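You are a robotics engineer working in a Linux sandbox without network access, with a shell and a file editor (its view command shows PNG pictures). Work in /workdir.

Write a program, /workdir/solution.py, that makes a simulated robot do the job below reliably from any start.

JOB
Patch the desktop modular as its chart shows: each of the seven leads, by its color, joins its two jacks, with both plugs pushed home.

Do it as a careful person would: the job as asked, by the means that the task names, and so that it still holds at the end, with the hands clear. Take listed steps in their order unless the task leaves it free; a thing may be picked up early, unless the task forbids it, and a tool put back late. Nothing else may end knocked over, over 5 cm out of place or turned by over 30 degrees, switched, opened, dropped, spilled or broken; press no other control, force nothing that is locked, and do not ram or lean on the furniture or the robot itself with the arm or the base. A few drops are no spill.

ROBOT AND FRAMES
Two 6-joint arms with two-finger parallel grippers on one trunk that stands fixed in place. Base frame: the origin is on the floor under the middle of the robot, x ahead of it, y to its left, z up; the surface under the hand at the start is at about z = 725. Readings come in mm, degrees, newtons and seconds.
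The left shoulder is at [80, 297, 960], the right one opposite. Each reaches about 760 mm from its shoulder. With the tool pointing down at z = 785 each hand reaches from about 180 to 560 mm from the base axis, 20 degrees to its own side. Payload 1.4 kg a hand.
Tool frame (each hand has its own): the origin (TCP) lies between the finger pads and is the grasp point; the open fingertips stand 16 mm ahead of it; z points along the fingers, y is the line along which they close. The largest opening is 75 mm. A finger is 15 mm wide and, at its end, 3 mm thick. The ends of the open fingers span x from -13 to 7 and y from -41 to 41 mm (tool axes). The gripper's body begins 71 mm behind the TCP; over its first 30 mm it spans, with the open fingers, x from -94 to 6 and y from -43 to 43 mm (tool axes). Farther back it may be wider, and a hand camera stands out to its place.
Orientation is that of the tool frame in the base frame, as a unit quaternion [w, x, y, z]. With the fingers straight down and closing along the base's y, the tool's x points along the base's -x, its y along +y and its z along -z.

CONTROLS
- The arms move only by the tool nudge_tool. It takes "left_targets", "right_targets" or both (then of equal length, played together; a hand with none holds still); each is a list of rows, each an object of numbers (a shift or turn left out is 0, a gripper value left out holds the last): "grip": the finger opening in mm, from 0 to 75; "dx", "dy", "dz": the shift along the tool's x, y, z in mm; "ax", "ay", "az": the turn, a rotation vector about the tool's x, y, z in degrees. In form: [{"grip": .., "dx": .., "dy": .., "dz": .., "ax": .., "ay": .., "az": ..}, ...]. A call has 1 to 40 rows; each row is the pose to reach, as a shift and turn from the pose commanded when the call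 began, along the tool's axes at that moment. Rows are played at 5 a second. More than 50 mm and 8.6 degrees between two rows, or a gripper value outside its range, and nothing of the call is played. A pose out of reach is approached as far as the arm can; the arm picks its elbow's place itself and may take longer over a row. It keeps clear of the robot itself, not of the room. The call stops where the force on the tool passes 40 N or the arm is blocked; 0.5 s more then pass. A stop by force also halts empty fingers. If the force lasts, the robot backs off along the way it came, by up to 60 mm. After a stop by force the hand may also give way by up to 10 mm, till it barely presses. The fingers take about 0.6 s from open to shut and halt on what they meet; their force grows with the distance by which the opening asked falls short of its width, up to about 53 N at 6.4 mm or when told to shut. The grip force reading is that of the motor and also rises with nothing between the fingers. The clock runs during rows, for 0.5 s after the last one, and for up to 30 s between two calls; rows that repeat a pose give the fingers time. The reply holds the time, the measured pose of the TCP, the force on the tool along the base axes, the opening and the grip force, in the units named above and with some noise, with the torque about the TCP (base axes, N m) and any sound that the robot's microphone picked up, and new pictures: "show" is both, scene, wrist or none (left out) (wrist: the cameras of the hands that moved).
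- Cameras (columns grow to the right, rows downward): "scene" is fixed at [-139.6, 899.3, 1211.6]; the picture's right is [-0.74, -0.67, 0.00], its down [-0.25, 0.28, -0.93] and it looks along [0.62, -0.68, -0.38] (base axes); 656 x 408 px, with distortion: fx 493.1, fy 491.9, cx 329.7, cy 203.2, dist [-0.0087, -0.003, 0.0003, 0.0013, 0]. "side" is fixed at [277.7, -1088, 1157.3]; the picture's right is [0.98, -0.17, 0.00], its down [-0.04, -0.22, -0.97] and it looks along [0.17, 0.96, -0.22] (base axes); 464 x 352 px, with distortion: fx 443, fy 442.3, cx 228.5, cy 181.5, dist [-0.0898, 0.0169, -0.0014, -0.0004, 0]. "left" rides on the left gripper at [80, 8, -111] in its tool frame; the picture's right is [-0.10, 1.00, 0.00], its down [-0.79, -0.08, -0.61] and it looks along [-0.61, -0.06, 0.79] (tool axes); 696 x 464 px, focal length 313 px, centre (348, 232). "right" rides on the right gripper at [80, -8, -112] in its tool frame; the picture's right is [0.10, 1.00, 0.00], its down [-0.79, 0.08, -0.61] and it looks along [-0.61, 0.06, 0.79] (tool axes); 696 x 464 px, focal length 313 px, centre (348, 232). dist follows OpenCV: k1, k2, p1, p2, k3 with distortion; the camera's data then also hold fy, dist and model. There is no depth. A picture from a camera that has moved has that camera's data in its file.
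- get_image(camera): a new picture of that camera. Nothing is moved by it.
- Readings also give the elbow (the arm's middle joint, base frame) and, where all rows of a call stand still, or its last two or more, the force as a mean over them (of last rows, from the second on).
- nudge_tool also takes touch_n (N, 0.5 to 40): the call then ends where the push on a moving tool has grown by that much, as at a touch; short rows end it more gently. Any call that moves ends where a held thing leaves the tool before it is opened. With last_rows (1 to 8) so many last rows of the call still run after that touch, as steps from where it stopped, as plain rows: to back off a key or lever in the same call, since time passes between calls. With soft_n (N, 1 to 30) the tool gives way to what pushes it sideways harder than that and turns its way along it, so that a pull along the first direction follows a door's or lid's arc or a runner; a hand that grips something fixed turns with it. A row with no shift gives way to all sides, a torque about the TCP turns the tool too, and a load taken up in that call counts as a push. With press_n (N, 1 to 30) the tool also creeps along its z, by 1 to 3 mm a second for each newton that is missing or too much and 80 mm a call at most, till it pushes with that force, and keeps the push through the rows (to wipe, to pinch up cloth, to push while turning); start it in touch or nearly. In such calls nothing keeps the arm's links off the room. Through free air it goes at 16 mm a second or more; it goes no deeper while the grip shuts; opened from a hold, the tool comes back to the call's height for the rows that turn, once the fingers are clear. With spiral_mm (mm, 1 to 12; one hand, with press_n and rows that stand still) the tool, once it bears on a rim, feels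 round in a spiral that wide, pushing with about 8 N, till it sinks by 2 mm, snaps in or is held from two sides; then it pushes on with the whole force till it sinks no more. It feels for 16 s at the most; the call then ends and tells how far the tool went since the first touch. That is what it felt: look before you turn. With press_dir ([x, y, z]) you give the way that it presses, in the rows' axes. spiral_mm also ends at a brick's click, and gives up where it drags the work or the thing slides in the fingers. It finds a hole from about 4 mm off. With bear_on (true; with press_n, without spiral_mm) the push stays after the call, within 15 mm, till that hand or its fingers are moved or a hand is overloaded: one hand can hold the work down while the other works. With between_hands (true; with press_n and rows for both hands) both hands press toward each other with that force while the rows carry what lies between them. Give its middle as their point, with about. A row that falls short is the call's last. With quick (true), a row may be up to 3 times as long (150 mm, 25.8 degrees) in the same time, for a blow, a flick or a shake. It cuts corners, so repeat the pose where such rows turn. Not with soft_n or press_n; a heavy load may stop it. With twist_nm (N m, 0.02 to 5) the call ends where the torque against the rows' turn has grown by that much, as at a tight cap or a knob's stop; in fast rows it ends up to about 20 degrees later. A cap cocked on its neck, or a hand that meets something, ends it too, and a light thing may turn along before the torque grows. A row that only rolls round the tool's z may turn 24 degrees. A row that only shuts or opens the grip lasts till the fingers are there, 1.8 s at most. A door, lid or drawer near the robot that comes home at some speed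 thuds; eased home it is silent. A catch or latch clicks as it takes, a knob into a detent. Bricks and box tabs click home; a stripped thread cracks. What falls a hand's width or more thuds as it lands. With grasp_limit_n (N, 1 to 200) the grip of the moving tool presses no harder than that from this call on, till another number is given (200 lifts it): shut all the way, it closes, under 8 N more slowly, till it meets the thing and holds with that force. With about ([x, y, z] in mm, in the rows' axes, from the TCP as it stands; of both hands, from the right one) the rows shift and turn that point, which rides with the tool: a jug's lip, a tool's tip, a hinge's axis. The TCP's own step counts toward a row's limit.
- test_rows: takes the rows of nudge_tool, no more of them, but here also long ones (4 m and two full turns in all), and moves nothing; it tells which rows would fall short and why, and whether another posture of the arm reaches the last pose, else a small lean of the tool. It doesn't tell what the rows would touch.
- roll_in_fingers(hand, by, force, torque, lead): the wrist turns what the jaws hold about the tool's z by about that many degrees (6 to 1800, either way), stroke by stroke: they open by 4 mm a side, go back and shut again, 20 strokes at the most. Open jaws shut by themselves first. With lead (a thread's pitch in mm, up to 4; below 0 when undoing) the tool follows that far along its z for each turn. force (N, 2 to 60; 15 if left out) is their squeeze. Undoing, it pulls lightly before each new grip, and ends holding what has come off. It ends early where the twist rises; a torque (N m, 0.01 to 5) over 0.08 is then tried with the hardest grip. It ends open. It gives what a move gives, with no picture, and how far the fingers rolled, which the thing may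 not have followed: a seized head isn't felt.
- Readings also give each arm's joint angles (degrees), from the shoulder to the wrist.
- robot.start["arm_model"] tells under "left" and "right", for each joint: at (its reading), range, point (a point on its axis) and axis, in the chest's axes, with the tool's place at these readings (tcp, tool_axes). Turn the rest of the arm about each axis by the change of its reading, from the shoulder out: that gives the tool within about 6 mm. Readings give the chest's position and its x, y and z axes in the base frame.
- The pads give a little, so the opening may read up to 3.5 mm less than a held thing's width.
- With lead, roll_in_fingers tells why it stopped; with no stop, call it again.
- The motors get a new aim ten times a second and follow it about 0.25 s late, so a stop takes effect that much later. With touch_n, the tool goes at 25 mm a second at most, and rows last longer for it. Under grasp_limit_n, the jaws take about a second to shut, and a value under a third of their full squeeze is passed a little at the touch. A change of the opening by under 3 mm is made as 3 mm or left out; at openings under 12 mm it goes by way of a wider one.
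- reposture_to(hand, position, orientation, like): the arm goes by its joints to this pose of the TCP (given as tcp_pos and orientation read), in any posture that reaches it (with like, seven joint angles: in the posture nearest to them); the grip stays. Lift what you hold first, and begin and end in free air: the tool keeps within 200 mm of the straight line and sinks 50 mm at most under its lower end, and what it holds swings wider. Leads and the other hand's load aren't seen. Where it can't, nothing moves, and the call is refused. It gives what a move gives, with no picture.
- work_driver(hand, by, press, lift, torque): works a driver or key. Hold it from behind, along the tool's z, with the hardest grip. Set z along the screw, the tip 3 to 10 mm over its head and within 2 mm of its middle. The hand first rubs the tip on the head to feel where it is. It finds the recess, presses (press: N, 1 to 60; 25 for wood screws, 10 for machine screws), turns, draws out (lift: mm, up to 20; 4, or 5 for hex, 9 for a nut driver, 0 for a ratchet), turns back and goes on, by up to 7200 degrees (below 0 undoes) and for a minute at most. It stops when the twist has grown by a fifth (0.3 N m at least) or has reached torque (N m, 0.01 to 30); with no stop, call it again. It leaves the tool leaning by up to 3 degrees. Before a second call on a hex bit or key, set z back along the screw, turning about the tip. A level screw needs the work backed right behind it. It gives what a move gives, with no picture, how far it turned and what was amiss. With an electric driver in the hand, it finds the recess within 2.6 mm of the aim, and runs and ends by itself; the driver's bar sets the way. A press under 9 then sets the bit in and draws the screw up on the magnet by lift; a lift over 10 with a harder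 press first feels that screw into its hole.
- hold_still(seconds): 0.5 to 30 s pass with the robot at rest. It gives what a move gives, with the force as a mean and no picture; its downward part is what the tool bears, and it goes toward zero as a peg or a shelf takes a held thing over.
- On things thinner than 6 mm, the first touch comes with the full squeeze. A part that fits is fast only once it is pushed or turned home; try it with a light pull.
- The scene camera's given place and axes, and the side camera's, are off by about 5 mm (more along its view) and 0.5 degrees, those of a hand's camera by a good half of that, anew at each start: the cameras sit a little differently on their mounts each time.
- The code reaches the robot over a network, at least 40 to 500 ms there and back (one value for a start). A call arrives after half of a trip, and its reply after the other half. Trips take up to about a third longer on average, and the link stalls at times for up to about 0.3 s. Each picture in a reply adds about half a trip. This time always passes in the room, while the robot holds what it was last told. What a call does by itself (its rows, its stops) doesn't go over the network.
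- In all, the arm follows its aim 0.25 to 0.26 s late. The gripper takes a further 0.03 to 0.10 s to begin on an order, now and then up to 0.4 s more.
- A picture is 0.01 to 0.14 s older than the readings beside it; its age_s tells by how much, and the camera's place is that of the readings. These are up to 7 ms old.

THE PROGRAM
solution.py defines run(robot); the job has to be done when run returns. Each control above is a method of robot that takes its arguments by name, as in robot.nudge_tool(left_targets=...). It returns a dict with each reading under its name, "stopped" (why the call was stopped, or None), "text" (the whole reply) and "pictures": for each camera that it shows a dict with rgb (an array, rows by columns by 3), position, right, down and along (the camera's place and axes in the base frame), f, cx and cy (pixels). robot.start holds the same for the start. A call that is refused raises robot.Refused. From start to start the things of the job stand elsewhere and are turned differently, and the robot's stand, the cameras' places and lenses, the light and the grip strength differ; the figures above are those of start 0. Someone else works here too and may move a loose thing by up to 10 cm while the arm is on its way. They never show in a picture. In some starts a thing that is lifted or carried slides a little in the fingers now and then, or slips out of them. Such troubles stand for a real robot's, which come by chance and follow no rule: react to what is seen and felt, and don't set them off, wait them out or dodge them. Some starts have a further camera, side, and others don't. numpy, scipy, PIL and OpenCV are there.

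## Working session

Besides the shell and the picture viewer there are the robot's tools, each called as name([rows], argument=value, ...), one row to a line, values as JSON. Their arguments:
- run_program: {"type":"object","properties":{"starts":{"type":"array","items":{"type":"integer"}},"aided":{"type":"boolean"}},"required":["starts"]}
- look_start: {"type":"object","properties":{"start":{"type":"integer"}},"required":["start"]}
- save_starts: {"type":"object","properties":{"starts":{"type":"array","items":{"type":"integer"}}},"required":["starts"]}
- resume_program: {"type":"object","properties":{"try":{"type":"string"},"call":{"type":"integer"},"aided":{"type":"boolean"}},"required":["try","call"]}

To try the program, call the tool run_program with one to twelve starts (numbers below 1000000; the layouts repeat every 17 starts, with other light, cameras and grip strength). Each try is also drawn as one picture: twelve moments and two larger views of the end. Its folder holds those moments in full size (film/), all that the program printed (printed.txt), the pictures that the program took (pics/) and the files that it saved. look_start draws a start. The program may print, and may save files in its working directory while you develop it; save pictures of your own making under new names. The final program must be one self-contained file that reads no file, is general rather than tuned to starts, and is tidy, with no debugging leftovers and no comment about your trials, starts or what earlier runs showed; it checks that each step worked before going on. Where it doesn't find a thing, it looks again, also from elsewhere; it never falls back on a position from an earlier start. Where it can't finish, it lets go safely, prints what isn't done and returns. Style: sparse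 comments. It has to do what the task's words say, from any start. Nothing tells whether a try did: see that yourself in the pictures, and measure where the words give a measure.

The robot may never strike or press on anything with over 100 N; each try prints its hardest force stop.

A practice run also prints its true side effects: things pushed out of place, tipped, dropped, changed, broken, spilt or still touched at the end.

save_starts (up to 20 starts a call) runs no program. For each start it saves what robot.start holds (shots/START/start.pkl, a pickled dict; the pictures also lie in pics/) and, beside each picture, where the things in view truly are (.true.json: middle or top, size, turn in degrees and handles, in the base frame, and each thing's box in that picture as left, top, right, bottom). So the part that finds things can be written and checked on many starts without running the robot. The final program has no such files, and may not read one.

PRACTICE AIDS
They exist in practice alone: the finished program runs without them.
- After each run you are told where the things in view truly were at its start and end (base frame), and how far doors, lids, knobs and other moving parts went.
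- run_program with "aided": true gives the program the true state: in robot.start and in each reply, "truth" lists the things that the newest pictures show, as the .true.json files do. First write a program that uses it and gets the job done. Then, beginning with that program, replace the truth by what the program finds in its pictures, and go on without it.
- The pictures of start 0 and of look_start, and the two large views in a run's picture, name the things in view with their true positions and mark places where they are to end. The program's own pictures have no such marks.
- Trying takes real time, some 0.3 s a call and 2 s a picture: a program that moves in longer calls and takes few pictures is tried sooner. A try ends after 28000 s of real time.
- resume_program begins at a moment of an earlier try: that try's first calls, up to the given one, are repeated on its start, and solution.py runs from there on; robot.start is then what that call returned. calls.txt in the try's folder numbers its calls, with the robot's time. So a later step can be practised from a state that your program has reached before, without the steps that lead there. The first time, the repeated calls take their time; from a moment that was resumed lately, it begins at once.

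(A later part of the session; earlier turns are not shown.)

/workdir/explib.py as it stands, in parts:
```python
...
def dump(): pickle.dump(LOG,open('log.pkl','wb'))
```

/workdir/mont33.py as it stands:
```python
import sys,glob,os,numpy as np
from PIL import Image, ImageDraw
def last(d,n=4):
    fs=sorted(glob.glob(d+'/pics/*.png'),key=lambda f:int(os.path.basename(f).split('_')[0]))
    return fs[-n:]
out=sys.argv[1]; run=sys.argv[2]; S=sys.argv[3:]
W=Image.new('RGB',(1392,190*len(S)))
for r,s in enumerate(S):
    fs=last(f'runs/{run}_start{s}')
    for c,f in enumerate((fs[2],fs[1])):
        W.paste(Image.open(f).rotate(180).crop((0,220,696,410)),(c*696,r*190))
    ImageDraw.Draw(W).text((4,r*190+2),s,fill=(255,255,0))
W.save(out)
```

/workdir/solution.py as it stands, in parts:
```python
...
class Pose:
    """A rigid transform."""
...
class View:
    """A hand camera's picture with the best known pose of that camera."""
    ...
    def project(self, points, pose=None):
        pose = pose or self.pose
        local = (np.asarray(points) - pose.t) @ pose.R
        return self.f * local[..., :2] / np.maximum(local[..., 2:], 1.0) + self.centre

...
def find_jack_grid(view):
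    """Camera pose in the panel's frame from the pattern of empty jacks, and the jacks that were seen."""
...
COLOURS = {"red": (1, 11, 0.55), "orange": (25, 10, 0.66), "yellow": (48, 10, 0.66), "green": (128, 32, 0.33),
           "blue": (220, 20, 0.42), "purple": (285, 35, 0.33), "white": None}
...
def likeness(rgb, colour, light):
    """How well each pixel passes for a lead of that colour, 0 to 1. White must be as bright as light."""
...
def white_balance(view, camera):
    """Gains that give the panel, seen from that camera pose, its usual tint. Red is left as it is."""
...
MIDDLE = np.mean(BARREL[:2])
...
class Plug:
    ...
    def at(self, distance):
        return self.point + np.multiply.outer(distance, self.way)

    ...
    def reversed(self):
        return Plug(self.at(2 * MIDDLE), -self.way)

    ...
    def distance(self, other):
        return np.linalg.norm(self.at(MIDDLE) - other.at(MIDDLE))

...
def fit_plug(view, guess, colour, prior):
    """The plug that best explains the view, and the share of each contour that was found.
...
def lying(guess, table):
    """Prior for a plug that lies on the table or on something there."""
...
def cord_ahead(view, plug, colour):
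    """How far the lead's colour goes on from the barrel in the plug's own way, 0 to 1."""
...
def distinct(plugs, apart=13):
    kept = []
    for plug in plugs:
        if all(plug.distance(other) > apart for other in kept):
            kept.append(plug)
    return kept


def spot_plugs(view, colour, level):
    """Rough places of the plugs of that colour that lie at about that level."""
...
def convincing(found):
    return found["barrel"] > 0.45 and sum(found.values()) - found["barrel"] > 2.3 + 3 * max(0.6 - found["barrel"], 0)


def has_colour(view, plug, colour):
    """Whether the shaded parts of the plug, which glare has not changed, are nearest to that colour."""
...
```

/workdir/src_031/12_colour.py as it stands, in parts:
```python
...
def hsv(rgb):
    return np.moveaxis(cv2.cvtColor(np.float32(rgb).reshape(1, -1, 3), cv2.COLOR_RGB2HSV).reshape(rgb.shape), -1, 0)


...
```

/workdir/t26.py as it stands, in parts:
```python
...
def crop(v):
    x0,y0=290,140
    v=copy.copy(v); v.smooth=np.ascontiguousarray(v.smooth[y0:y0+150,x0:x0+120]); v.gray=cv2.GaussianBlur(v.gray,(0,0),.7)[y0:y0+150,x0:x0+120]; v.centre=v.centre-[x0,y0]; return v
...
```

```bash
cd /workdir; for d in runs/033_*; do echo "== $d: $(ls $d/pics | grep -c png) pics: $(head -c 300 $d/printed.txt)"; done; python3 mont33.py m1.png 033 595012 765013 935014 8515 3416 123456; python3 mont33.py m2.png 033 234567 345678 456793 567892 678903 999985; cmp solution.py runs/033_start8515/solution.py && echo same; for s in 765013 456793 345678 3416 8515 123456 234567 567892 999985; do echo "$s: $(ls runs/033_start$s/pics | grep png | sort -n | sed 's/_left.png/l/;s/_right.png/r/' | tail -n +23 | tr '\n' ' ')"; done
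```

```text
== runs/033_start123456: 142 pics: 
== runs/033_start234567: 123 pics: 
== runs/033_start3416: 129 pics: 
== runs/033_start345678: 131 pics: 
== runs/033_start456793: 123 pics: 
== runs/033_start567892: 128 pics: 
== runs/033_start595012: 124 pics: 
== runs/033_start678903: 123 pics: 
== runs/033_start765013: 126 pics: 
== runs/033_start8515: 124 pics: 
== runs/033_start935014: 126 pics: 
== runs/033_start999985: 128 pics: 
same
765013: 055l 058l 071l 078l 089l 094l 123l 125l 128l 143l 150l 161l 166l 180l 183l 185l 198l 204l 218l 223l 243l 245l 247l 262l 268l 279l 283l 300l 303l 305l 317l 324l 334l 339l 357l 359l 361l 375l 381l 391l 396l 414l 416l 418l 432l 439l 450l 454l 474l 476l 478l 493l 499l 511l 515l 539l 541l 543l 554l 561l 577l 581l 600l 602l 604l 619l 625l 637l 641l 665l 668r 671l 685l 691l 709l 713l 732l 735r 737r 750r 757r 771r 790r 804r 808r 826r 829r 832l 846l 853l 867l 871l 888l 891r 894l 908l 915l 928l 932l 952l 954l 957l 959l 961l 
456793: 056l 074l 081l 094l 098l 114l 116l 118l 134l 141l 152l 157l 177l 179l 182l 197l 203l 218l 222l 237l 239l 241l 256l 262l 275l 280l 295l 297l 299l 314l 320l 332l 336l 355l 357l 360l 372l 378l 392l 396l 410l 412l 414l 429l 435l 446l 450l 462l 465l 467l 481l 487l 498l 502l 520l 522l 524l 537l 544l 557l 561l 579l 581l 583l 597l 604l 617l 621l 640l 642l 644l 658l 665l 675l 679l 697l 699l 701l 715l 721l 732l 737l 758l 761r 765l 779l 785l 794l 798l 817l 820r 823l 837l 848l 860l 864l 881l 883l 885l 888l 890l 
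345678: 056l 059l 074l 081l 095l 100l 128l 131l 133l 146l 153l 169l 173l 189l 191l 193l 209l 215l 229l 233l 252l 254l 256l 269l 275l 287l 291l 309l 311l 313l 327l 333l 345l 349l 370l 372l 374l 387l 393l 405l 409l 422l 424l 426l 440l 447l 460l 464l 480l 482l 484l 498l 504l 514l 519l 542l 544l 546l 559l 565l 581l 585l 606l 609r 612l 627l 633l 643l 647l 671l 674r 677l 692l 698l 711l 715l 737l 740r 742r 757r 763r 773r 777r 793r 795r 797r 799r 801r 803r 805r 832r 835r 838l 850l 856l 869l 873l 894l 897r 900l 913l 920l 935l 939l 951l 953l 955l 957l 959l 
3416: 056l 058l 073l 079l 093l 097l 123l 126l 128l 142l 148l 161l 166l 179l 182l 184l 197l 203l 216l 221l 238l 241l 243l 256l 262l 272l 277l 298l 300l 303l 315l 322l 332l 336l 354l 356l 358l 371l 378l 391l 396l 408l 410l 413l 426l 432l 443l 447l 462l 464l 466l 481l 487l 497l 501l 526l 530r 532r 546r 552r 567r 580r 584r 605r 607r 609r 622r 628r 641r 645r 664r 666r 668r 680r 686r 700r 704r 718r 720r 722r 735r 741r 756r 760r 777r 779r 781r 783r 785r 811r 814l 827l 833l 846l 850l 864l 867r 870l 885l 891l 903l 907l 924l 927l 929l 931l 933l 
8515: 057l 060l 074l 081l 096l 101l 115l 117l 120l 133l 140l 151l 156l 181l 183l 186l 201l 207l 218l 223l 241l 243l 246l 260l 266l 277l 281l 299l 301l 304l 316l 323l 333l 337l 353l 356l 358l 370l 377l 390l 394l 413l 415l 418l 430l 436l 449l 453l 472l 474l 476l 491l 497l 508l 513l 537l 539l 541l 555l 561l 575l 579l 599l 602r 604r 616r 622r 633r 637r 652r 655r 658l 672l 678l 692l 696l 719l 722r 724r 736r 742r 754r 759r 780r 782r 785l 800l 806l 819l 823l 842l 845r 848l 862l 868l 881l 885l 900l 902l 904l 906l 908l 
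123456: 056r 060l 063l 077l 084l 096l 101l 116l 118l 121l 134l 143l 156l 160l 185l 187l 190l 203l 209l 221l 225l 245l 247l 249l 263l 270l 280l 285l 301l 303l 305l 318l 324l 335l 339l 357l 360l 362l 374l 380l 391l 395l 414l 416l 418l 431l 437l 448l 453l 472l 474l 476l 488l 494l 506l 510l 533l 535l 537l 549l 555l 570l 574l 591l 594r 596r 610r 616r 626r 630r 651r 653r 656l 669l 675l 688l 692l 694l 714l 717r 719r 721r 734r 740r 750r 754r 774r 776r 778r 780r 782r 784r 786r 788r 790r 793l 795l 797l 799l 801l 803l 805l 807l 810l 824l 830l 842l 846l 867l 870r 873l 885l 891l 904l 908l 921l 923l 925l 927l 929l 
234567: 055l 073l 080l 092l 097l 121l 124l 126l 140l 146l 161l 165l 186l 188l 190l 204l 210l 224l 228l 247l 249l 252l 267l 273l 286l 290l 308l 311l 313l 326l 333l 345l 350l 373l 375l 377l 392l 398l 409l 413l 436l 438l 440l 455l 461l 473l 478l 496l 498l 500l 512l 518l 530l 534l 546l 548l 551l 565l 571l 585l 589l 608l 612r 615l 627l 633l 644l 648l 667l 670r 674l 688l 694l 706l 711l 731l 734r 736r 749r 755r 765r 769r 789r 791r 794l 808l 815l 829l 833l 857l 860r 864l 877l 883l 894l 898l 919l 921l 923l 925l 927l 
567892: 058l 060l 076l 083l 095l 100l 122l 124l 127l 140l 147l 161l 166l 184l 186l 189l 202l 208l 219l 223l 236l 239l 241l 256l 262l 275l 279l 297l 299l 301l 314l 320l 331l 335l 361l 363l 365l 377l 384l 397l 402l 415l 418l 420l 432l 438l 451l 455l 475l 477l 479l 494l 500l 511l 516l 535l 539r 541r 554r 560r 573r 577r 596r 598r 600r 612r 618r 634r 638r 652r 655r 657r 669r 675r 691r 695r 707r 709r 711r 724r 730r 743r 747r 764r 766r 768r 770r 772r 798r 801l 814l 820l 830l 834l 855l 858r 861l 876l 882l 894l 898l 913l 915l 917l 919l 921l 
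999985: 056l 058l 073l 080l 091l 096l 120l 123l 125l 141l 147l 163l 167l 184l 186l 189l 203l 209l 223l 228l 245l 247l 249l 262l 269l 282l 286l 299l 301l 303l 316l 322l 334l 338l 359l 362l 364l 376l 382l 394l 398l 411l 413l 415l 428l 434l 445l 450l 462l 464l 466l 480l 486l 501l 505l 526l 529r 532l 545l 551l 566l 570l 589l 593r 595r 609r 615r 629r 633r 652r 655r 658l 671l 677l 688l 693l 710l 713r 715r 730r 736r 749r 753r 774r 776r 778r 780r 782r 808r 811l 825l 831l 842l 847l 861l 864r 867l 879l 886l 897l 901l 914l 916l 918l 920l 922l 
```

View /workdir/m1.png

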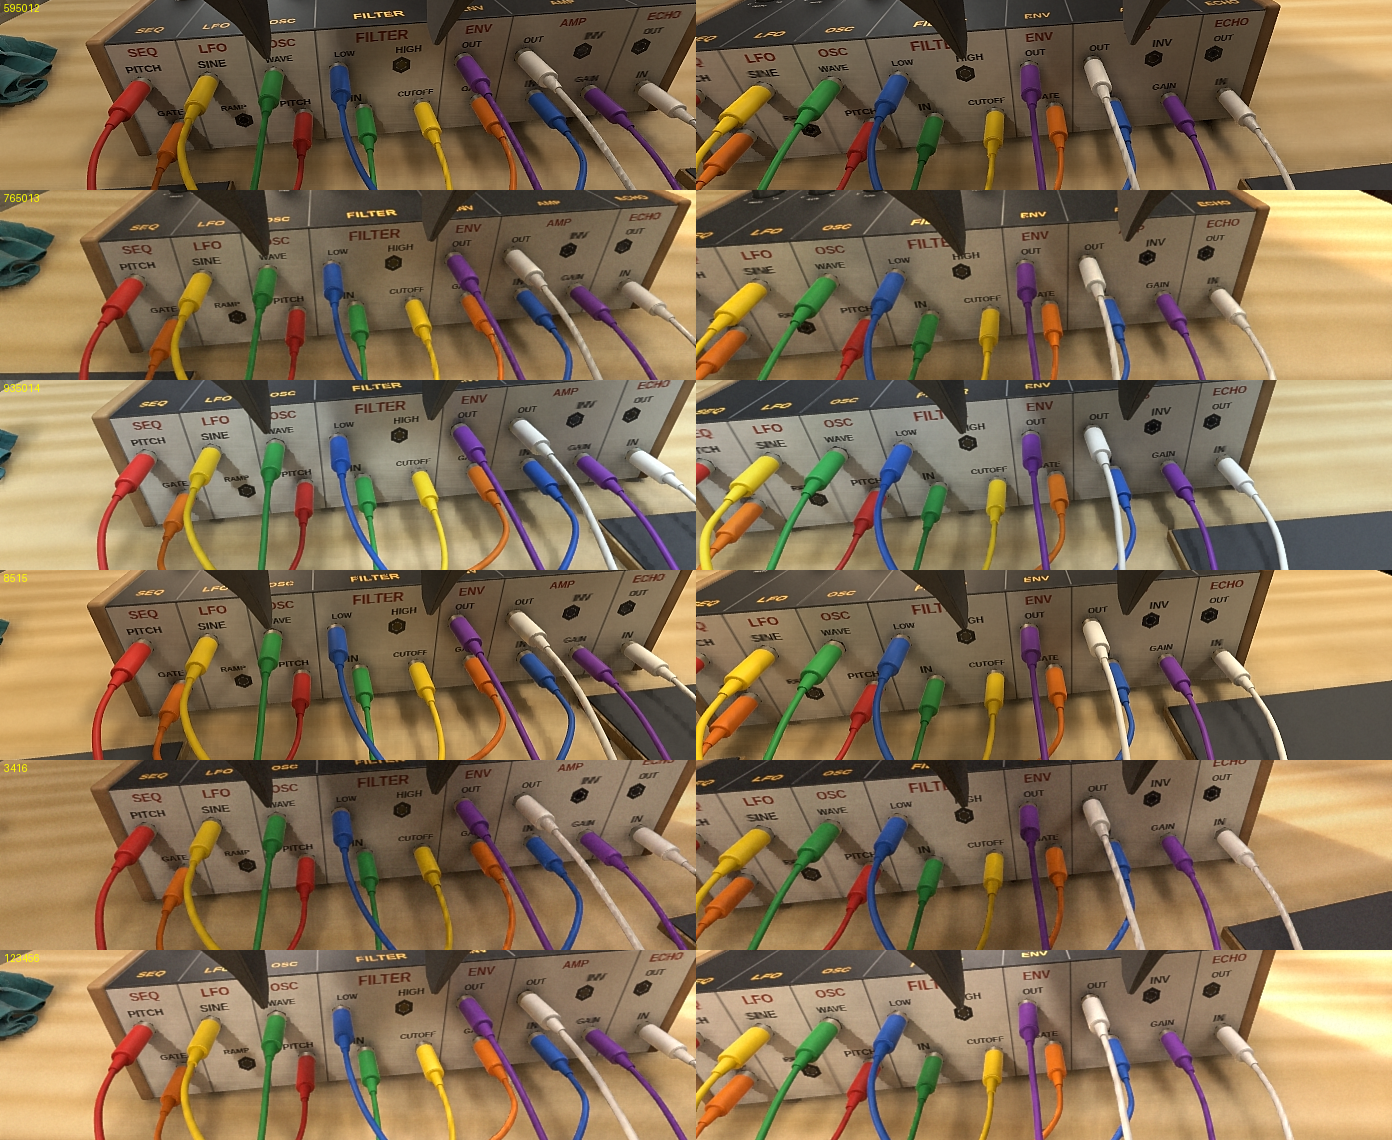

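View /workdir/m2.png

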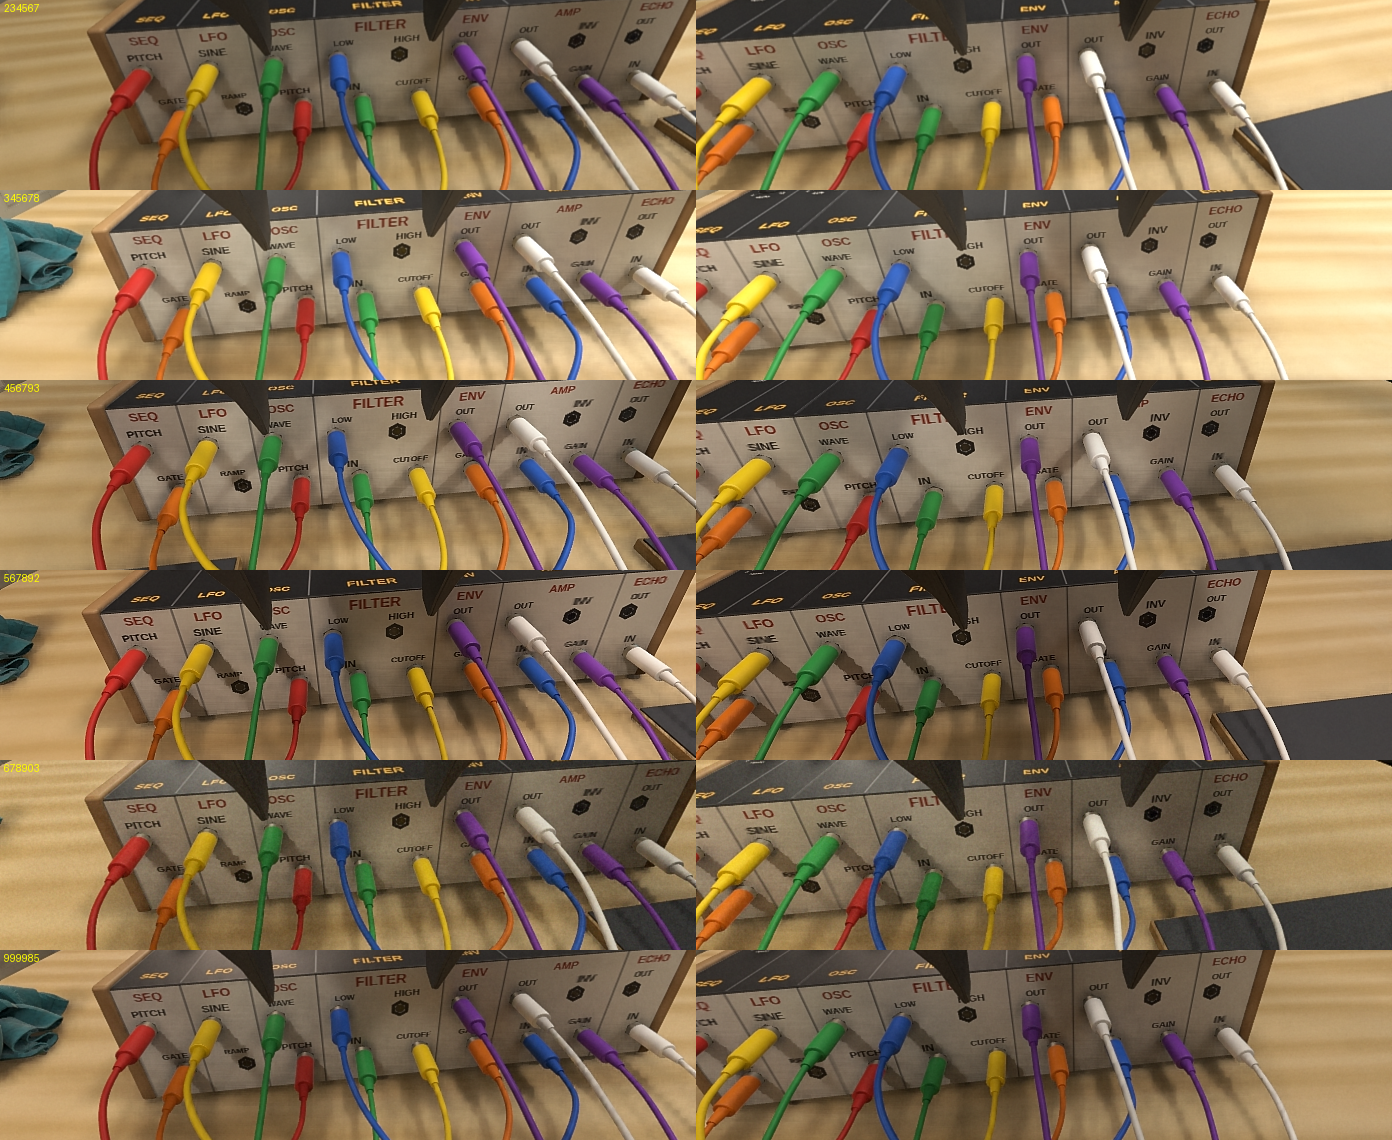

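```bash
cd /workdir && grep -v "nudge_tool$\|get_image$" runs/033_start765013/calls.txt runs/033_start456793/calls.txt | head; python3 - <<'E'
import glob,os
from PIL import Image, ImageDraw
items=[('765013',n) for n in (750,757,771,790)]+[('3416',n) for n in (552,567,580,584)]+[('123456',n) for n in (776,778,780,810)]+[('345678',n) for n in (795,797,805,832)]
W=Image.new('RGB',(1392,928))
for i,(s,n) in enumerate(items):
    f=glob.glob(f'runs/033_start{s}/pics/{n}_*.png')[0]
    W.paste(Image.open(f).rotate(180).resize((348,232),Image.LANCZOS),((i%4)*348,(i//4)*232))
    ImageDraw.Draw(W).text(((i%4)*348+3,(i//4)*232+3),s+' '+os.path.basename(f),fill=(255,255,0))
W.save('m.png')
E
```

```text
runs/033_start765013/calls.txt:1 0.9 s reposture_to
runs/033_start765013/calls.txt:3 5.3 s reposture_to
runs/033_start456793/calls.txt:1 0.9 s reposture_to
runs/033_start456793/calls.txt:3 4.4 s reposture_to
```

View /workdir/m.png

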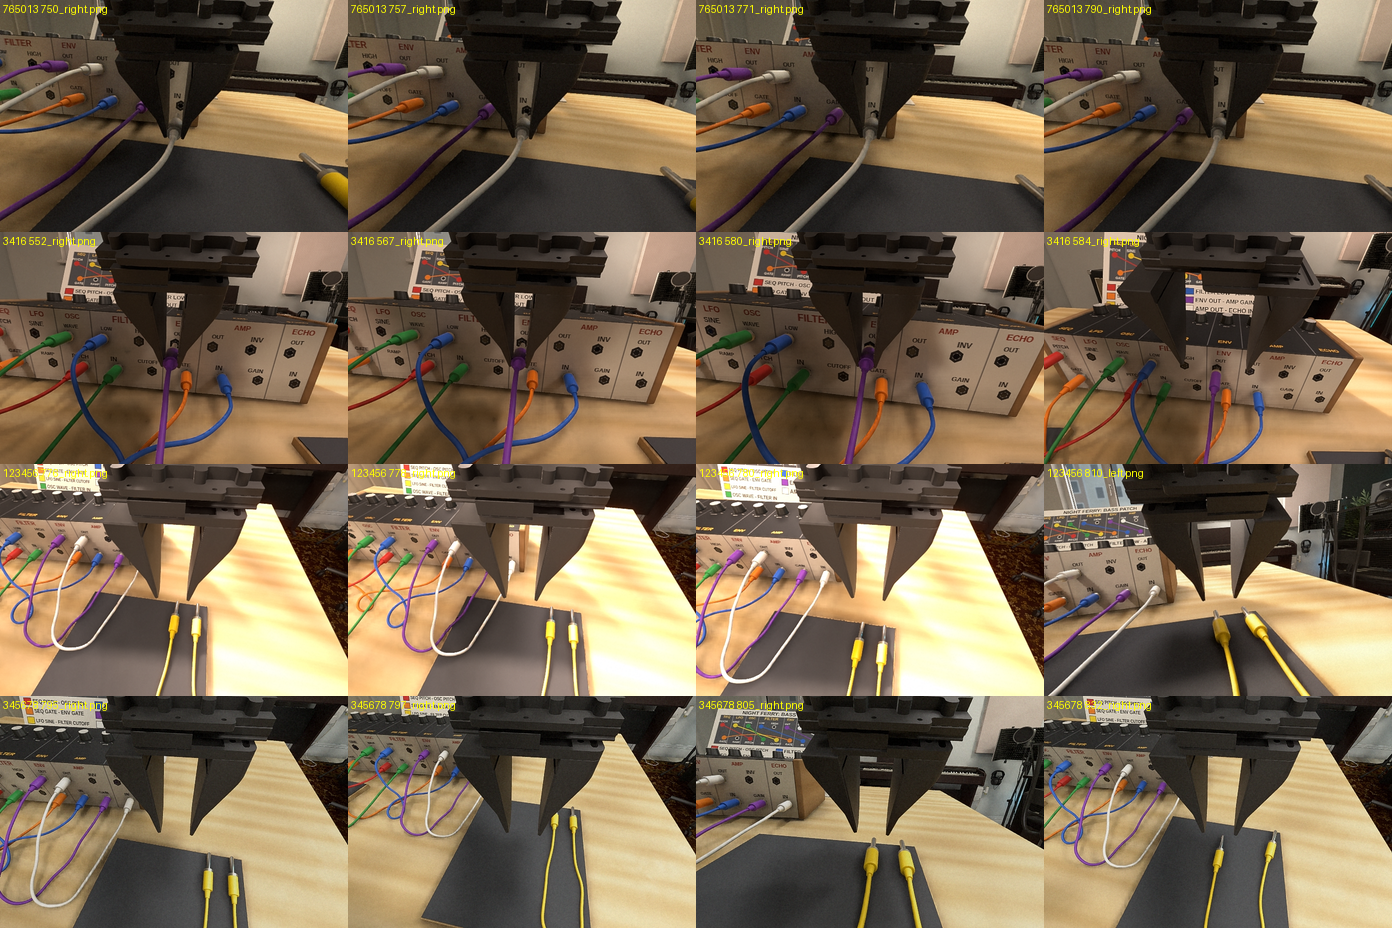

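```bash
cd /workdir && cat > sun.py <<'E'
import json,glob,numpy as np,cv2
from PIL import Image, ImageDraw
import solution as S
d='runs/033_start123456/pics/'
def load(n):
    f=glob.glob(d+f'{n:03d}_*.png')[0]; j=json.load(open(f[:-4]+'.json')); j['rgb']=np.array(Image.open(f).convert('RGB'))
    return j
import os
print([os.path.basename(f) for f in sorted(glob.glob(d+'0*.png'))][4:24])
print({k:v for k,v in load(776).items() if k!='rgb'})
for n in range(30,56):
    if glob.glob(d+f'{n:03d}_right.png'):
        v=S.View(load(n)); cam,seen=S.find_jack_grid(v)
        if seen.sum()>12: print(n,seen.sum(),S.white_balance(v,cam)); G=S.white_balance(v,cam); break
W=Image.new('RGB',(1200,600))
for i,(n,box) in enumerate([(776,(310,260,430,380)),(778,(370,270,490,390)),(780,(290,300,410,420)),(870,(260,260,460,460))]):
    v=S.View(load(n),G); like=S.likeness(v.smooth,'yellow',100)
    W.paste(Image.fromarray(np.clip(v.rgb,0,255).astype(np.uint8)).rotate(180).crop(box).resize((300,300),Image.NEAREST),(i*300,0))
    W.paste(Image.fromarray((like*255).astype(np.uint8)).rotate(180).crop(box).resize((300,300),Image.NEAREST),(i*300,300))
    print(n,[np.round(p.at(S.MIDDLE)) for p in S.spot_plugs(v,'yellow',740)])
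W.save('m.png')
E
python3 sun.py
```

```text
['006_left.png', '009_left.png', '011_left.png', '014_left.png', '016_left.png', '019_left.png', '021_left.png', '024_left.png', '026_left.png', '030_left.png', '033_left.png', '037_right.png', '040_right.png', '042_right.png', '045_right.png', '048_right.png', '050_right.png', '053_right.png', '056_right.png', '060_left.png']
{'position': [317.0, -192.8, 983.1], 'right': [-0.2514, 0.967, 0.0422], 'down': [0.6916, 0.149, 0.7067], 'along': [0.6771, 0.2068, -0.7062], 'f': 313.0, 'cx': 348.0, 'cy': 232.0, 'age_s': 0.084}
37 16 [1.         1.08931152 1.139951  ]
776 [array([ 444., -149.,  740.])]
778 [array([ 444., -148.,  740.])]
780 [array([ 448., -152.,  740.])]
870 [array([566., 212., 740.]), array([ 452., -164.,  740.]), array([580., 218., 737.]), array([553., 214., 736.])]
```

View /workdir/m.png

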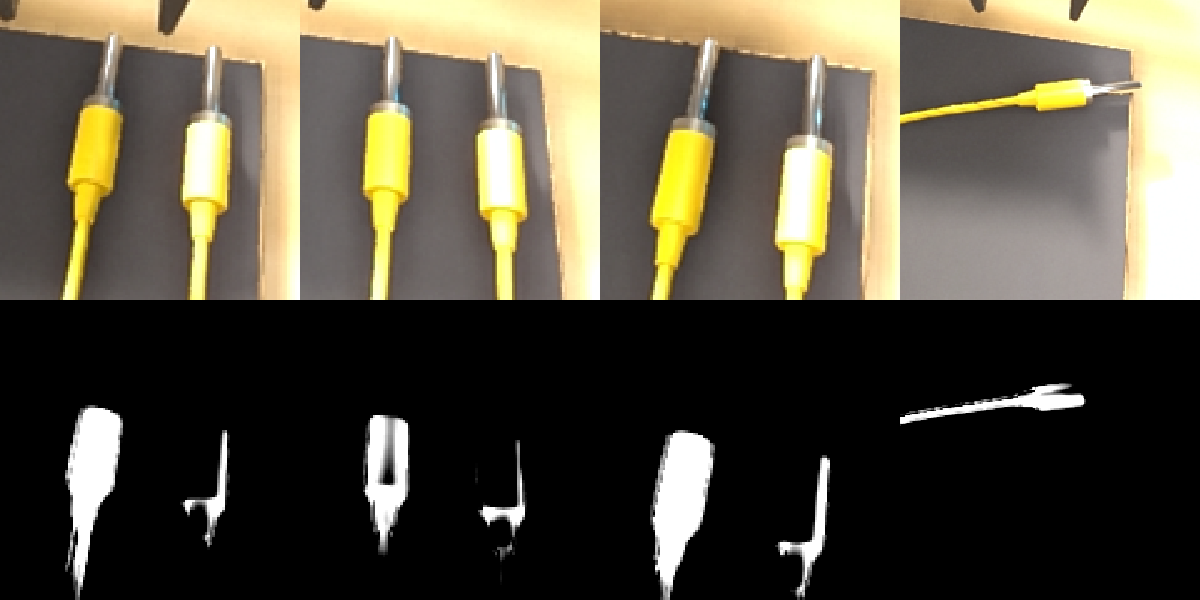

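```bash
cd /workdir && ls *.py *.sh | tr '\n' ' '; ls -d runs/0[23]*/ | wc -l; ls runs/030_*/view*.pkl | wc -l; cat > sun2.py <<'E'
import json,glob,numpy as np,cv2
from PIL import Image
d='runs/033_start123456/pics/'
im=np.array(Image.open(d+'776_right.png').convert('RGB').rotate(180)).astype(int)
print('plug rows')
for y in (315,325,335): print([tuple(im[y,x]) for x in range(384,404,2)].__repr__().replace('np.int64','').replace('(','').replace(')','').replace(', ',' ') )
print('cord'); print(im[365,386:396].tolist())
wood=im[120:300,450:600].reshape(-1,3)
for g in range(200,256,5):
    m=(wood[:,1]>=g)&(wood[:,1]<g+5)
    if m.sum()>20: print(g,m.sum(),np.percentile(wood[m,0],[5,50]),np.percentile(wood[m,2],[0.5,5,50,95]))
E
python3 sun2.py; sed -n 1,40p $(ls -t t*.py reg*.py 2>/dev/null | head -1)
```

```text
dbg.py ds.py e1.py e10.py e11.py e12.py e13.py e14.py e15.py e16.py e17.py e2.py e3.py e4.py e5.py e6.py e7.py e8.py e9.py ed.py explib.py heldset.py kin.py lib.py mk.sh mkset.py mock.py mont32.py mont33.py montage.py s1.py sm.py solution.py solution_032.py st.py st1.py strip.py sun.py sv.py t1.py t10.py t11.py t12.py t13.py t14.py t15.py t16.py t17.py t18.py t2.py t20.py t21.py t22.py t23.py t24.py t25.py t26.py t27.py t28.py t29.py t3.py t30.py t31.py t32.py t33.py t34.py t35.py t36.py t37.py t38.py t39.py t4.py t40.py t41.py t5.py t50.py t51.py t52.py t53.py t54.py t55.py t6.py t60.py t61.py t62.py t63.py t7.py t8.py t9.py tr.sh vis0.py 100
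1228
plug rows
[139 124 65 255 255 175 255 255 205 255 254 218 255 255 222 255 255 208 254 254 166 255 253 112 246 208 61 136 101 42]
[255 255 166 255 255 190 255 255 215 255 255 220 255 255 218 255 255 194 255 255 142 255 242 86 246 198 64 120 84 40]
[255 255 162 255 255 203 255 255 219 255 255 221 255 255 217 255 255 180 255 254 121 252 225 60 249 203 86 98 72 47]
cord
[[126, 95, 42], [243, 217, 131], [255, 255, 158], [255, 255, 158], [255, 255, 146], [255, 245, 125], [209, 178, 80], [115, 84, 32], [91, 69, 51], [91, 73, 66]]
200 1050 [253. 255.] [127. 129. 134. 143.]
205 1067 [253. 255.] [131. 132. 138. 146.]
210 1076 [253. 255.] [133.375 135.    142.    149.   ]
215 1363 [253. 255.] [137. 139. 147. 153.]
220 1626 [253. 255.] [141. 143. 152. 158.]
225 2103 [253. 255.] [146. 148. 153. 161.]
230 1593 [253. 255.] [150. 152. 156. 165.]
235 1402 [253. 255.] [154. 156. 160. 169.]
240 1290 [253. 255.] [158. 160. 165. 173.]
245 1214 [253. 255.] [163. 165. 170. 177.]
250 3233 [253. 255.] [168. 171. 183. 216.]
255 5088 [254. 255.] [175. 178. 197. 222.]
import re,glob,pickle,numpy as np
rows=[]
for d in sorted(glob.glob('runs/030_*')):
    J=[l.split() for l in open(d+'/joints.txt')]
    cur=None
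    for l in open(d+'/log.txt'):
        if l.startswith('PATCH'):
            m=re.match(r'PATCH (\d+) (\w+) (\d+) (\w)\w+ \[(.*?)\] (\S+) \[(.*?)\]',l)
            cur=dict(d=d[5:],t=m[1],c=m[2],j=int(m[3]),s=m[4],n=None,ent=[],err=[],touch=[],lost=False); rows.append(cur)
        elif cur is None: continue
        elif l.startswith('  held') and cur['n'] is None: cur['n']=int(l.split()[1])
        elif l.startswith('  ENTER'): cur['ent'].append(l.split()[1][0])
        elif l.startswith('   creep') and not cur['ent']:
            v=np.array(l.split('[')[1].split(']')[0].split(),float); cur['err'].append(np.linalg.norm(v[1:]))
        elif l.startswith('  TOUCH'):
            v=np.array(l.split('[')[1].split(']')[0].split(),float); cur['touch'].append(np.linalg.norm(v[1:]))
        elif l.startswith('LOST 12'): cur['lost']=True
out=[]
for r in rows:
    if r['n'] is None or not r['ent']: continue
    try: v=pickle.load(open('runs/%s/view%03d.pkl'%(r['d'],r['n']+1),'rb'))
    except Exception: continue
    r['q']=v['q']*180/np.pi; out.append(r)
pickle.dump(out,open('ins.pkl','wb'))
e=np.array([r['q'][2] for r in out])
for s in 'lr':
  for lo,hi in ((0,35),(35,40),(40,45),(45,50),(50,55),(55,60),(60,70),(70,80),(80,90),(90,100),(100,150)):
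    S=[r for r in out if lo<=r['q'][2]<hi and r['s']==s]
    if S: print(s,lo,hi,len(S),'first ok %.2f'%np.mean([r['ent'][0]=='T' for r in S]),'tries %.2f'%np.mean([len(r['ent']) for r in S]),'lost',sum(r['lost'] for r in S),'creep %.2f'%np.mean([np.mean(r['err']) for r in S]),'touch %.2f'%np.mean([r['touch'][0] for r in S]))
for r in out:
    if len(r['ent'])>1 or r['q'][2]<48: print(r['d'],r['t'],r['c'],r['j'],r['s'],''.join(r['ent']),r['lost'],np.round(r['q']).astype(int),np.round(r['touch'],1))
```

```bash
cd /workdir && nproc; ls runs/*/view*.pkl | wc -l; grep -n "def has_colour" src/*.py; grep -n "def plugs_in" -A14 src/*.py | grep "#D"; cat > sun3.py <<'E'
import glob,pickle,copy,sys,numpy as np,cv2
from scipy import ndimage
from multiprocessing import Pool
import solution as S
from solution import *
cv2.setNumThreads(1)
def load(f,boost=1.0):
    d=pickle.load(open(f,'rb')); R,t=d['read']
    rgb=np.clip(d['rgb']*float(boost),0,255)
    v=View(dict(rgb=rgb,f=d['f'],cx=348,cy=232,right=R[:,0],down=R[:,1],along=R[:,2],position=t),d['gains'])
    v.pose=Pose(*d['pose']); v.clipped=rgb.max(axis=2)>250; v.width=d['width']; return v
def unbleached(view, colour):
    like = likeness(view.rgb, colour, 0) > 0.5
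    patches, count = ndimage.label(view.clipped & ~like)
    rgb = view.rgb.copy(); n=0
    for index, box in enumerate(ndimage.find_objects(patches), 1):
        box = tuple(slice(max(s.start - 2, 0), s.stop + 2) for s in box)
        patch = patches[box] == index
        if not 20 < patch.sum() < 2500: continue
        rim = ndimage.binary_dilation(patch, iterations=2) & ~patch
        if like[box][rim].mean() > 0.15:
            rgb[box][patch] = np.median(rgb[box][rim & like[box]], axis=0); n+=1
    if not n: return None
    view=copy.copy(view); view.rgb=rgb; view.smooth=cv2.GaussianBlur(rgb,(0,0),0.7); return view
def plugs_in(view,colour,table=725):
    fits=[]
    for spot in spot_plugs(view,colour,table+15):
        for guess in (spot,spot.reversed()):
            plug,found=fit_plug(view,guess,colour,lying(guess,table))
            cord=cord_ahead(view,plug.reversed(),colour)-cord_ahead(view,plug,colour)
            if convincing(found) and cord>-0.15 and has_colour(view,plug,colour) and plug.at(MIDDLE)[2]<table+50:
                fits.append((sum(found.values())+3*cord+0.3*plug.way[0],plug))
    return distinct(p for _,p in sorted(fits,key=lambda f:-f[0]))
def one(a):
    f,boost=a
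    try: v=load(f,boost)
    except Exception as e: return []
    if not 20<v.width<32: return []
    out=[]
    for c in list(COLOURS)[:6]:
        u=unbleached(v,c)
        if u is None: continue
        B=plugs_in(u,c)
        if not B: continue
        A=plugs_in(v,c)
        out+=[(f,boost,c,v.project(p.at(np.array([-40,30.]))),p.at(MIDDLE)) for p in B if all(p.distance(q)>22 for q in A)]
    return out
if __name__=='__main__':
    boost=float(sys.argv[1]); fs=sorted(glob.glob(sys.argv[2]))[::int(sys.argv[3])]
    with Pool() as P: R=[r for rs in P.imap(one,[(f,boost) for f in fs],20) for r in rs]
    pickle.dump(R,open(f'sun_{boost}.pkl','wb')); print(len(fs),Counter(r[2] for r in R))
E
time OMP_NUM_THREADS=1 timeout 550 python3 sun3.py 1.0 'runs/0[23]*/view*.pkl' 1
```

```text
2
15264
src/15_plug.py:249:def has_colour(view, plug, colour):
src/30_job.py-148-                if found["barrel"] > 0.5: log('   cand', view.n, colour, self.panel.inv()(plug.point), round(plug.yaw / DEG), Q(found), round(cord, 2), has_colour(view, plug, colour))  #D
real	9m10.019s
user	0m0.969s
sys	0m0.213s
```

```bash
cd /workdir && pkill -f sun3.py; cat > sun4.py <<'E'
from sun3 import *
import time
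fs=sorted(glob.glob('runs/030*/view*.pkl'))[::20]
t=time.time(); n=0
for f in fs:
    t0=time.time(); r=one((f,1.0)); 
    if time.time()-t0>0.3: print(f,round(time.time()-t0,2),len(r))
print(len(fs),time.time()-t)
E
OMP_NUM_THREADS=1 timeout 200 python3 sun4.py
```

```text
runs/030_start255/view096.pkl 0.49 0
62 4.5234692096710205
```

```bash
cd /workdir && export OMP_NUM_THREADS=1 OPENBLAS_NUM_THREADS=1; time python3 sun3.py 1.0 'runs/0[23]*/view*.pkl' 1; time python3 sun3.py 1.6 'runs/0[23]*/view*.pkl' 7
```

```text
Still running in the background as job /tmp/bash_jobs.1000/ea22006dbd40 (pid 12910).
```

```bash
cd /workdir && cat /tmp/bash_jobs.1000/ea22006dbd40/stdout; cat > sun5.py <<'E'
import pickle,sys,numpy as np
from PIL import Image, ImageDraw
R=pickle.load(open(sys.argv[1],'rb')); R=R[::max(1,-(-len(R)//48))]
W=Image.new('RGB',(12*110,110*(-(-len(R)//12))))
for i,(f,b,c,px,m) in enumerate(R):
    im=Image.fromarray(np.clip(pickle.load(open(f,'rb'))['rgb']*float(b),0,255).astype(np.uint8))
    D=ImageDraw.Draw(im)
    for p in px: D.ellipse([p[0]-2,p[1]-2,p[0]+2,p[1]+2],outline=(0,255,255))
    x,y=px.mean(0); h=max(45,0.75*np.abs(px[0]-px[1]).max())
    t=im.crop((x-h,y-h,x+h,y+h)).rotate(180).resize((110,110),Image.LANCZOS); ImageDraw.Draw(t).text((2,2),c,fill=(0,255,255))
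    W.paste(t,((i%12)*110,(i//12)*110))
W.save(sys.argv[2])
E
python3 sun5.py sun_1.0.pkl m1.png; python3 sun5.py sun_1.6.pkl m2.png
```

```text
10369 Counter({'yellow': 59, 'orange': 2, 'purple': 1})
1482 Counter({'yellow': 138, 'orange': 56, 'red': 24, 'purple': 13, 'blue': 10, 'green': 5})
```

View /workdir/m1.png

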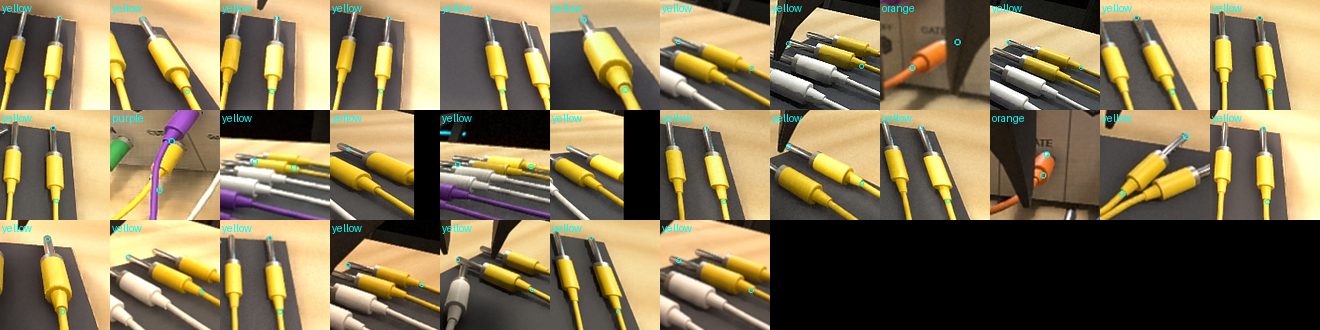

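View /workdir/m2.png

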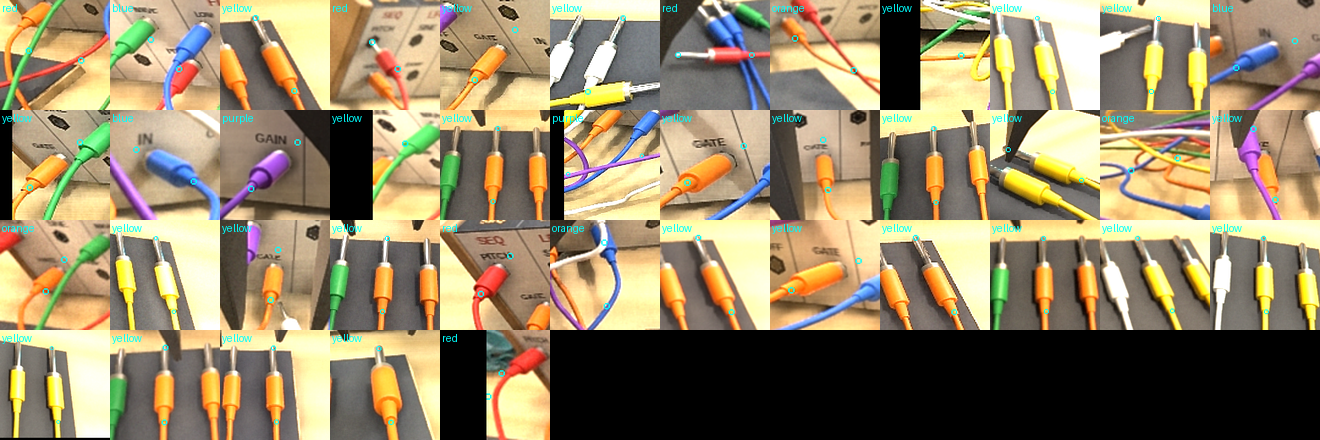

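```bash
cd /workdir && cat > sun6.py <<'E'
from sun3 import *
def unbleached(view):
    hue, saturation, _ = hsv(view.rgb)
    vivid = likeness(view.rgb, "yellow", 0) > 0.5
    patches, _ = ndimage.label((view.rgb[..., 0] > 245) & (np.abs(hue - 60) < 18) & (saturation > 0.05) & ~vivid)
    rgb = view.rgb.copy(); n=0
    for index, box in enumerate(ndimage.find_objects(patches), 1):
        box = tuple(slice(max(s.start - 2, 0), s.stop + 2) for s in box)
        patch = patches[box] == index
        if 20 < patch.sum() < 2500:
            rim = ndimage.binary_dilation(patch, iterations=2) & ~patch
            if vivid[box][rim].mean() > 0.15:
                rgb[box][patch] = np.median(rgb[box][rim & vivid[box]], axis=0); n+=1
    if not n: return None
    view=copy.copy(view); view.rgb=rgb; view.smooth=cv2.GaussianBlur(rgb,(0,0),0.7); return view
def one(a):
    f,boost=a
    try: v=load(f,boost)
    except Exception as e: return []
    if not 20<v.width<32: return []
    u=unbleached(v)
    if u is None: return []
    c='yellow'; A,B=plugs_in(v,c),plugs_in(u,c)
    row=lambda k,p:(f,boost,k,v.project(p.at(np.array([-40,30.]))),p.at(MIDDLE))
    return ([row('new',p) for p in B if all(p.distance(q)>22 for q in A)]+[row('lost',p) for p in A if all(p.distance(q)>22 for q in B)]
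      +[(f,boost,'both',None,min(p.distance(q) for q in A)) for p in B if any(p.distance(q)<=22 for q in A)])
if __name__=='__main__':
    boost=float(sys.argv[1]); fs=sorted(glob.glob(sys.argv[2]))[::int(sys.argv[3])]
    with Pool() as P: R=[r for rs in P.imap(one,[(f,boost) for f in fs],20) for r in rs]
    pickle.dump([r for r in R if r[2]!='both'],open(f'sun_{boost}.pkl','wb')); print(len(fs),Counter(r[2] for r in R),np.percentile([r[4] for r in R if r[2]=='both'],[50,90,99]))
E
cat > sun7.py <<'E'
import json
from PIL import Image
from sun6 import *
d='runs/033_start123456/pics/'
for n in (776,778,780,782,784,870):
    f=glob.glob(d+f'{n:03d}_*.png')[0]; j=json.load(open(f[:-4]+'.json')); j['rgb']=np.array(Image.open(f).convert('RGB'))
    v=View(j,np.array([1,1.089,1.14])); u=unbleached(v)
    print(n,[[np.round(p.at(MIDDLE)).tolist() for p in plugs_in(w,'yellow')] for w in (v,u) if w])
E
export OMP_NUM_THREADS=1 OPENBLAS_NUM_THREADS=1; python3 sun7.py; time python3 sun6.py 1.0 'runs/0[23]*/view*.pkl' 1;  python3 sun6.py 1.6 'runs/0[23]*/view*.pkl' 7; python3 sun5.py sun_1.0.pkl m1.png; python3 sun5.py sun_1.6.pkl m2.png
```

```text
776 [[[439.0, -151.0, 755.0]], [[439.0, -151.0, 755.0]]]
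778 [[[439.0, -147.0, 750.0]], [[439.0, -147.0, 751.0]]]
780 [[[440.0, -155.0, 751.0]], [[440.0, -155.0, 751.0]]]
782 [[[438.0, -144.0, 756.0]], [[438.0, -144.0, 756.0]]]
784 [[[442.0, -143.0, 742.0]], [[442.0, -143.0, 743.0]]]
870 [[[448.0, -165.0, 751.0], [568.0, 209.0, 744.0]], [[449.0, -165.0, 749.0], [568.0, 209.0, 744.0]]]
10369 Counter({'both': 471, 'new': 74, 'lost': 18}) [ 0.13703571  2.2006741  12.84968674]
1482 Counter({'both': 221, 'new': 73, 'lost': 13}) [ 0.58793674  8.32428462 19.3687285 ]
real	6m50.844s
user	11m22.560s
sys	1m30.713s
```

```bash
cd /workdir && python3 - <<'E'
s=open('sun6.py').read()
s=s.replace("hue, saturation, _ = hsv(view.rgb)","hue, saturation, _ = hsv(view.raw)")
open('sun6.py','w').write(s)
s=open('sun3.py').read()
s=s.replace("v.clipped=","v.raw=rgb; v.clipped=")
open('sun3.py','w').write(s)
s=open('sun7.py').read()
s=s.replace("u=unbleached(v)","v.raw=j['rgb']; u=unbleached(v); T.append(u.rgb[::-1,::-1])").replace("d='runs","T=[]\nd='runs")
s+="""
Image.fromarray(np.clip(np.hstack([T[0][260:380,310:430],T[1][270:390,370:490],T[2][300:420,290:410]]),0,255).astype(np.uint8)).resize((900,300),Image.NEAREST).save('m.png')
"""
open('sun7.py','w').write(s)
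E
python3 sun7.py
```

```text
776 [[[439.0, -151.0, 755.0]], [[439.0, -151.0, 755.0], [441.0, -187.0, 755.0]]]
778 [[[439.0, -147.0, 750.0]], [[439.0, -147.0, 751.0]]]
780 [[[440.0, -155.0, 751.0]], [[440.0, -155.0, 751.0], [443.0, -191.0, 752.0]]]
782 [[[438.0, -144.0, 756.0]], [[438.0, -144.0, 756.0]]]
784 [[[442.0, -143.0, 742.0]], [[442.0, -143.0, 743.0], [445.0, -178.0, 741.0]]]
870 [[[448.0, -165.0, 751.0], [568.0, 209.0, 744.0]], [[447.0, -166.0, 754.0], [568.0, 209.0, 744.0]]]
```

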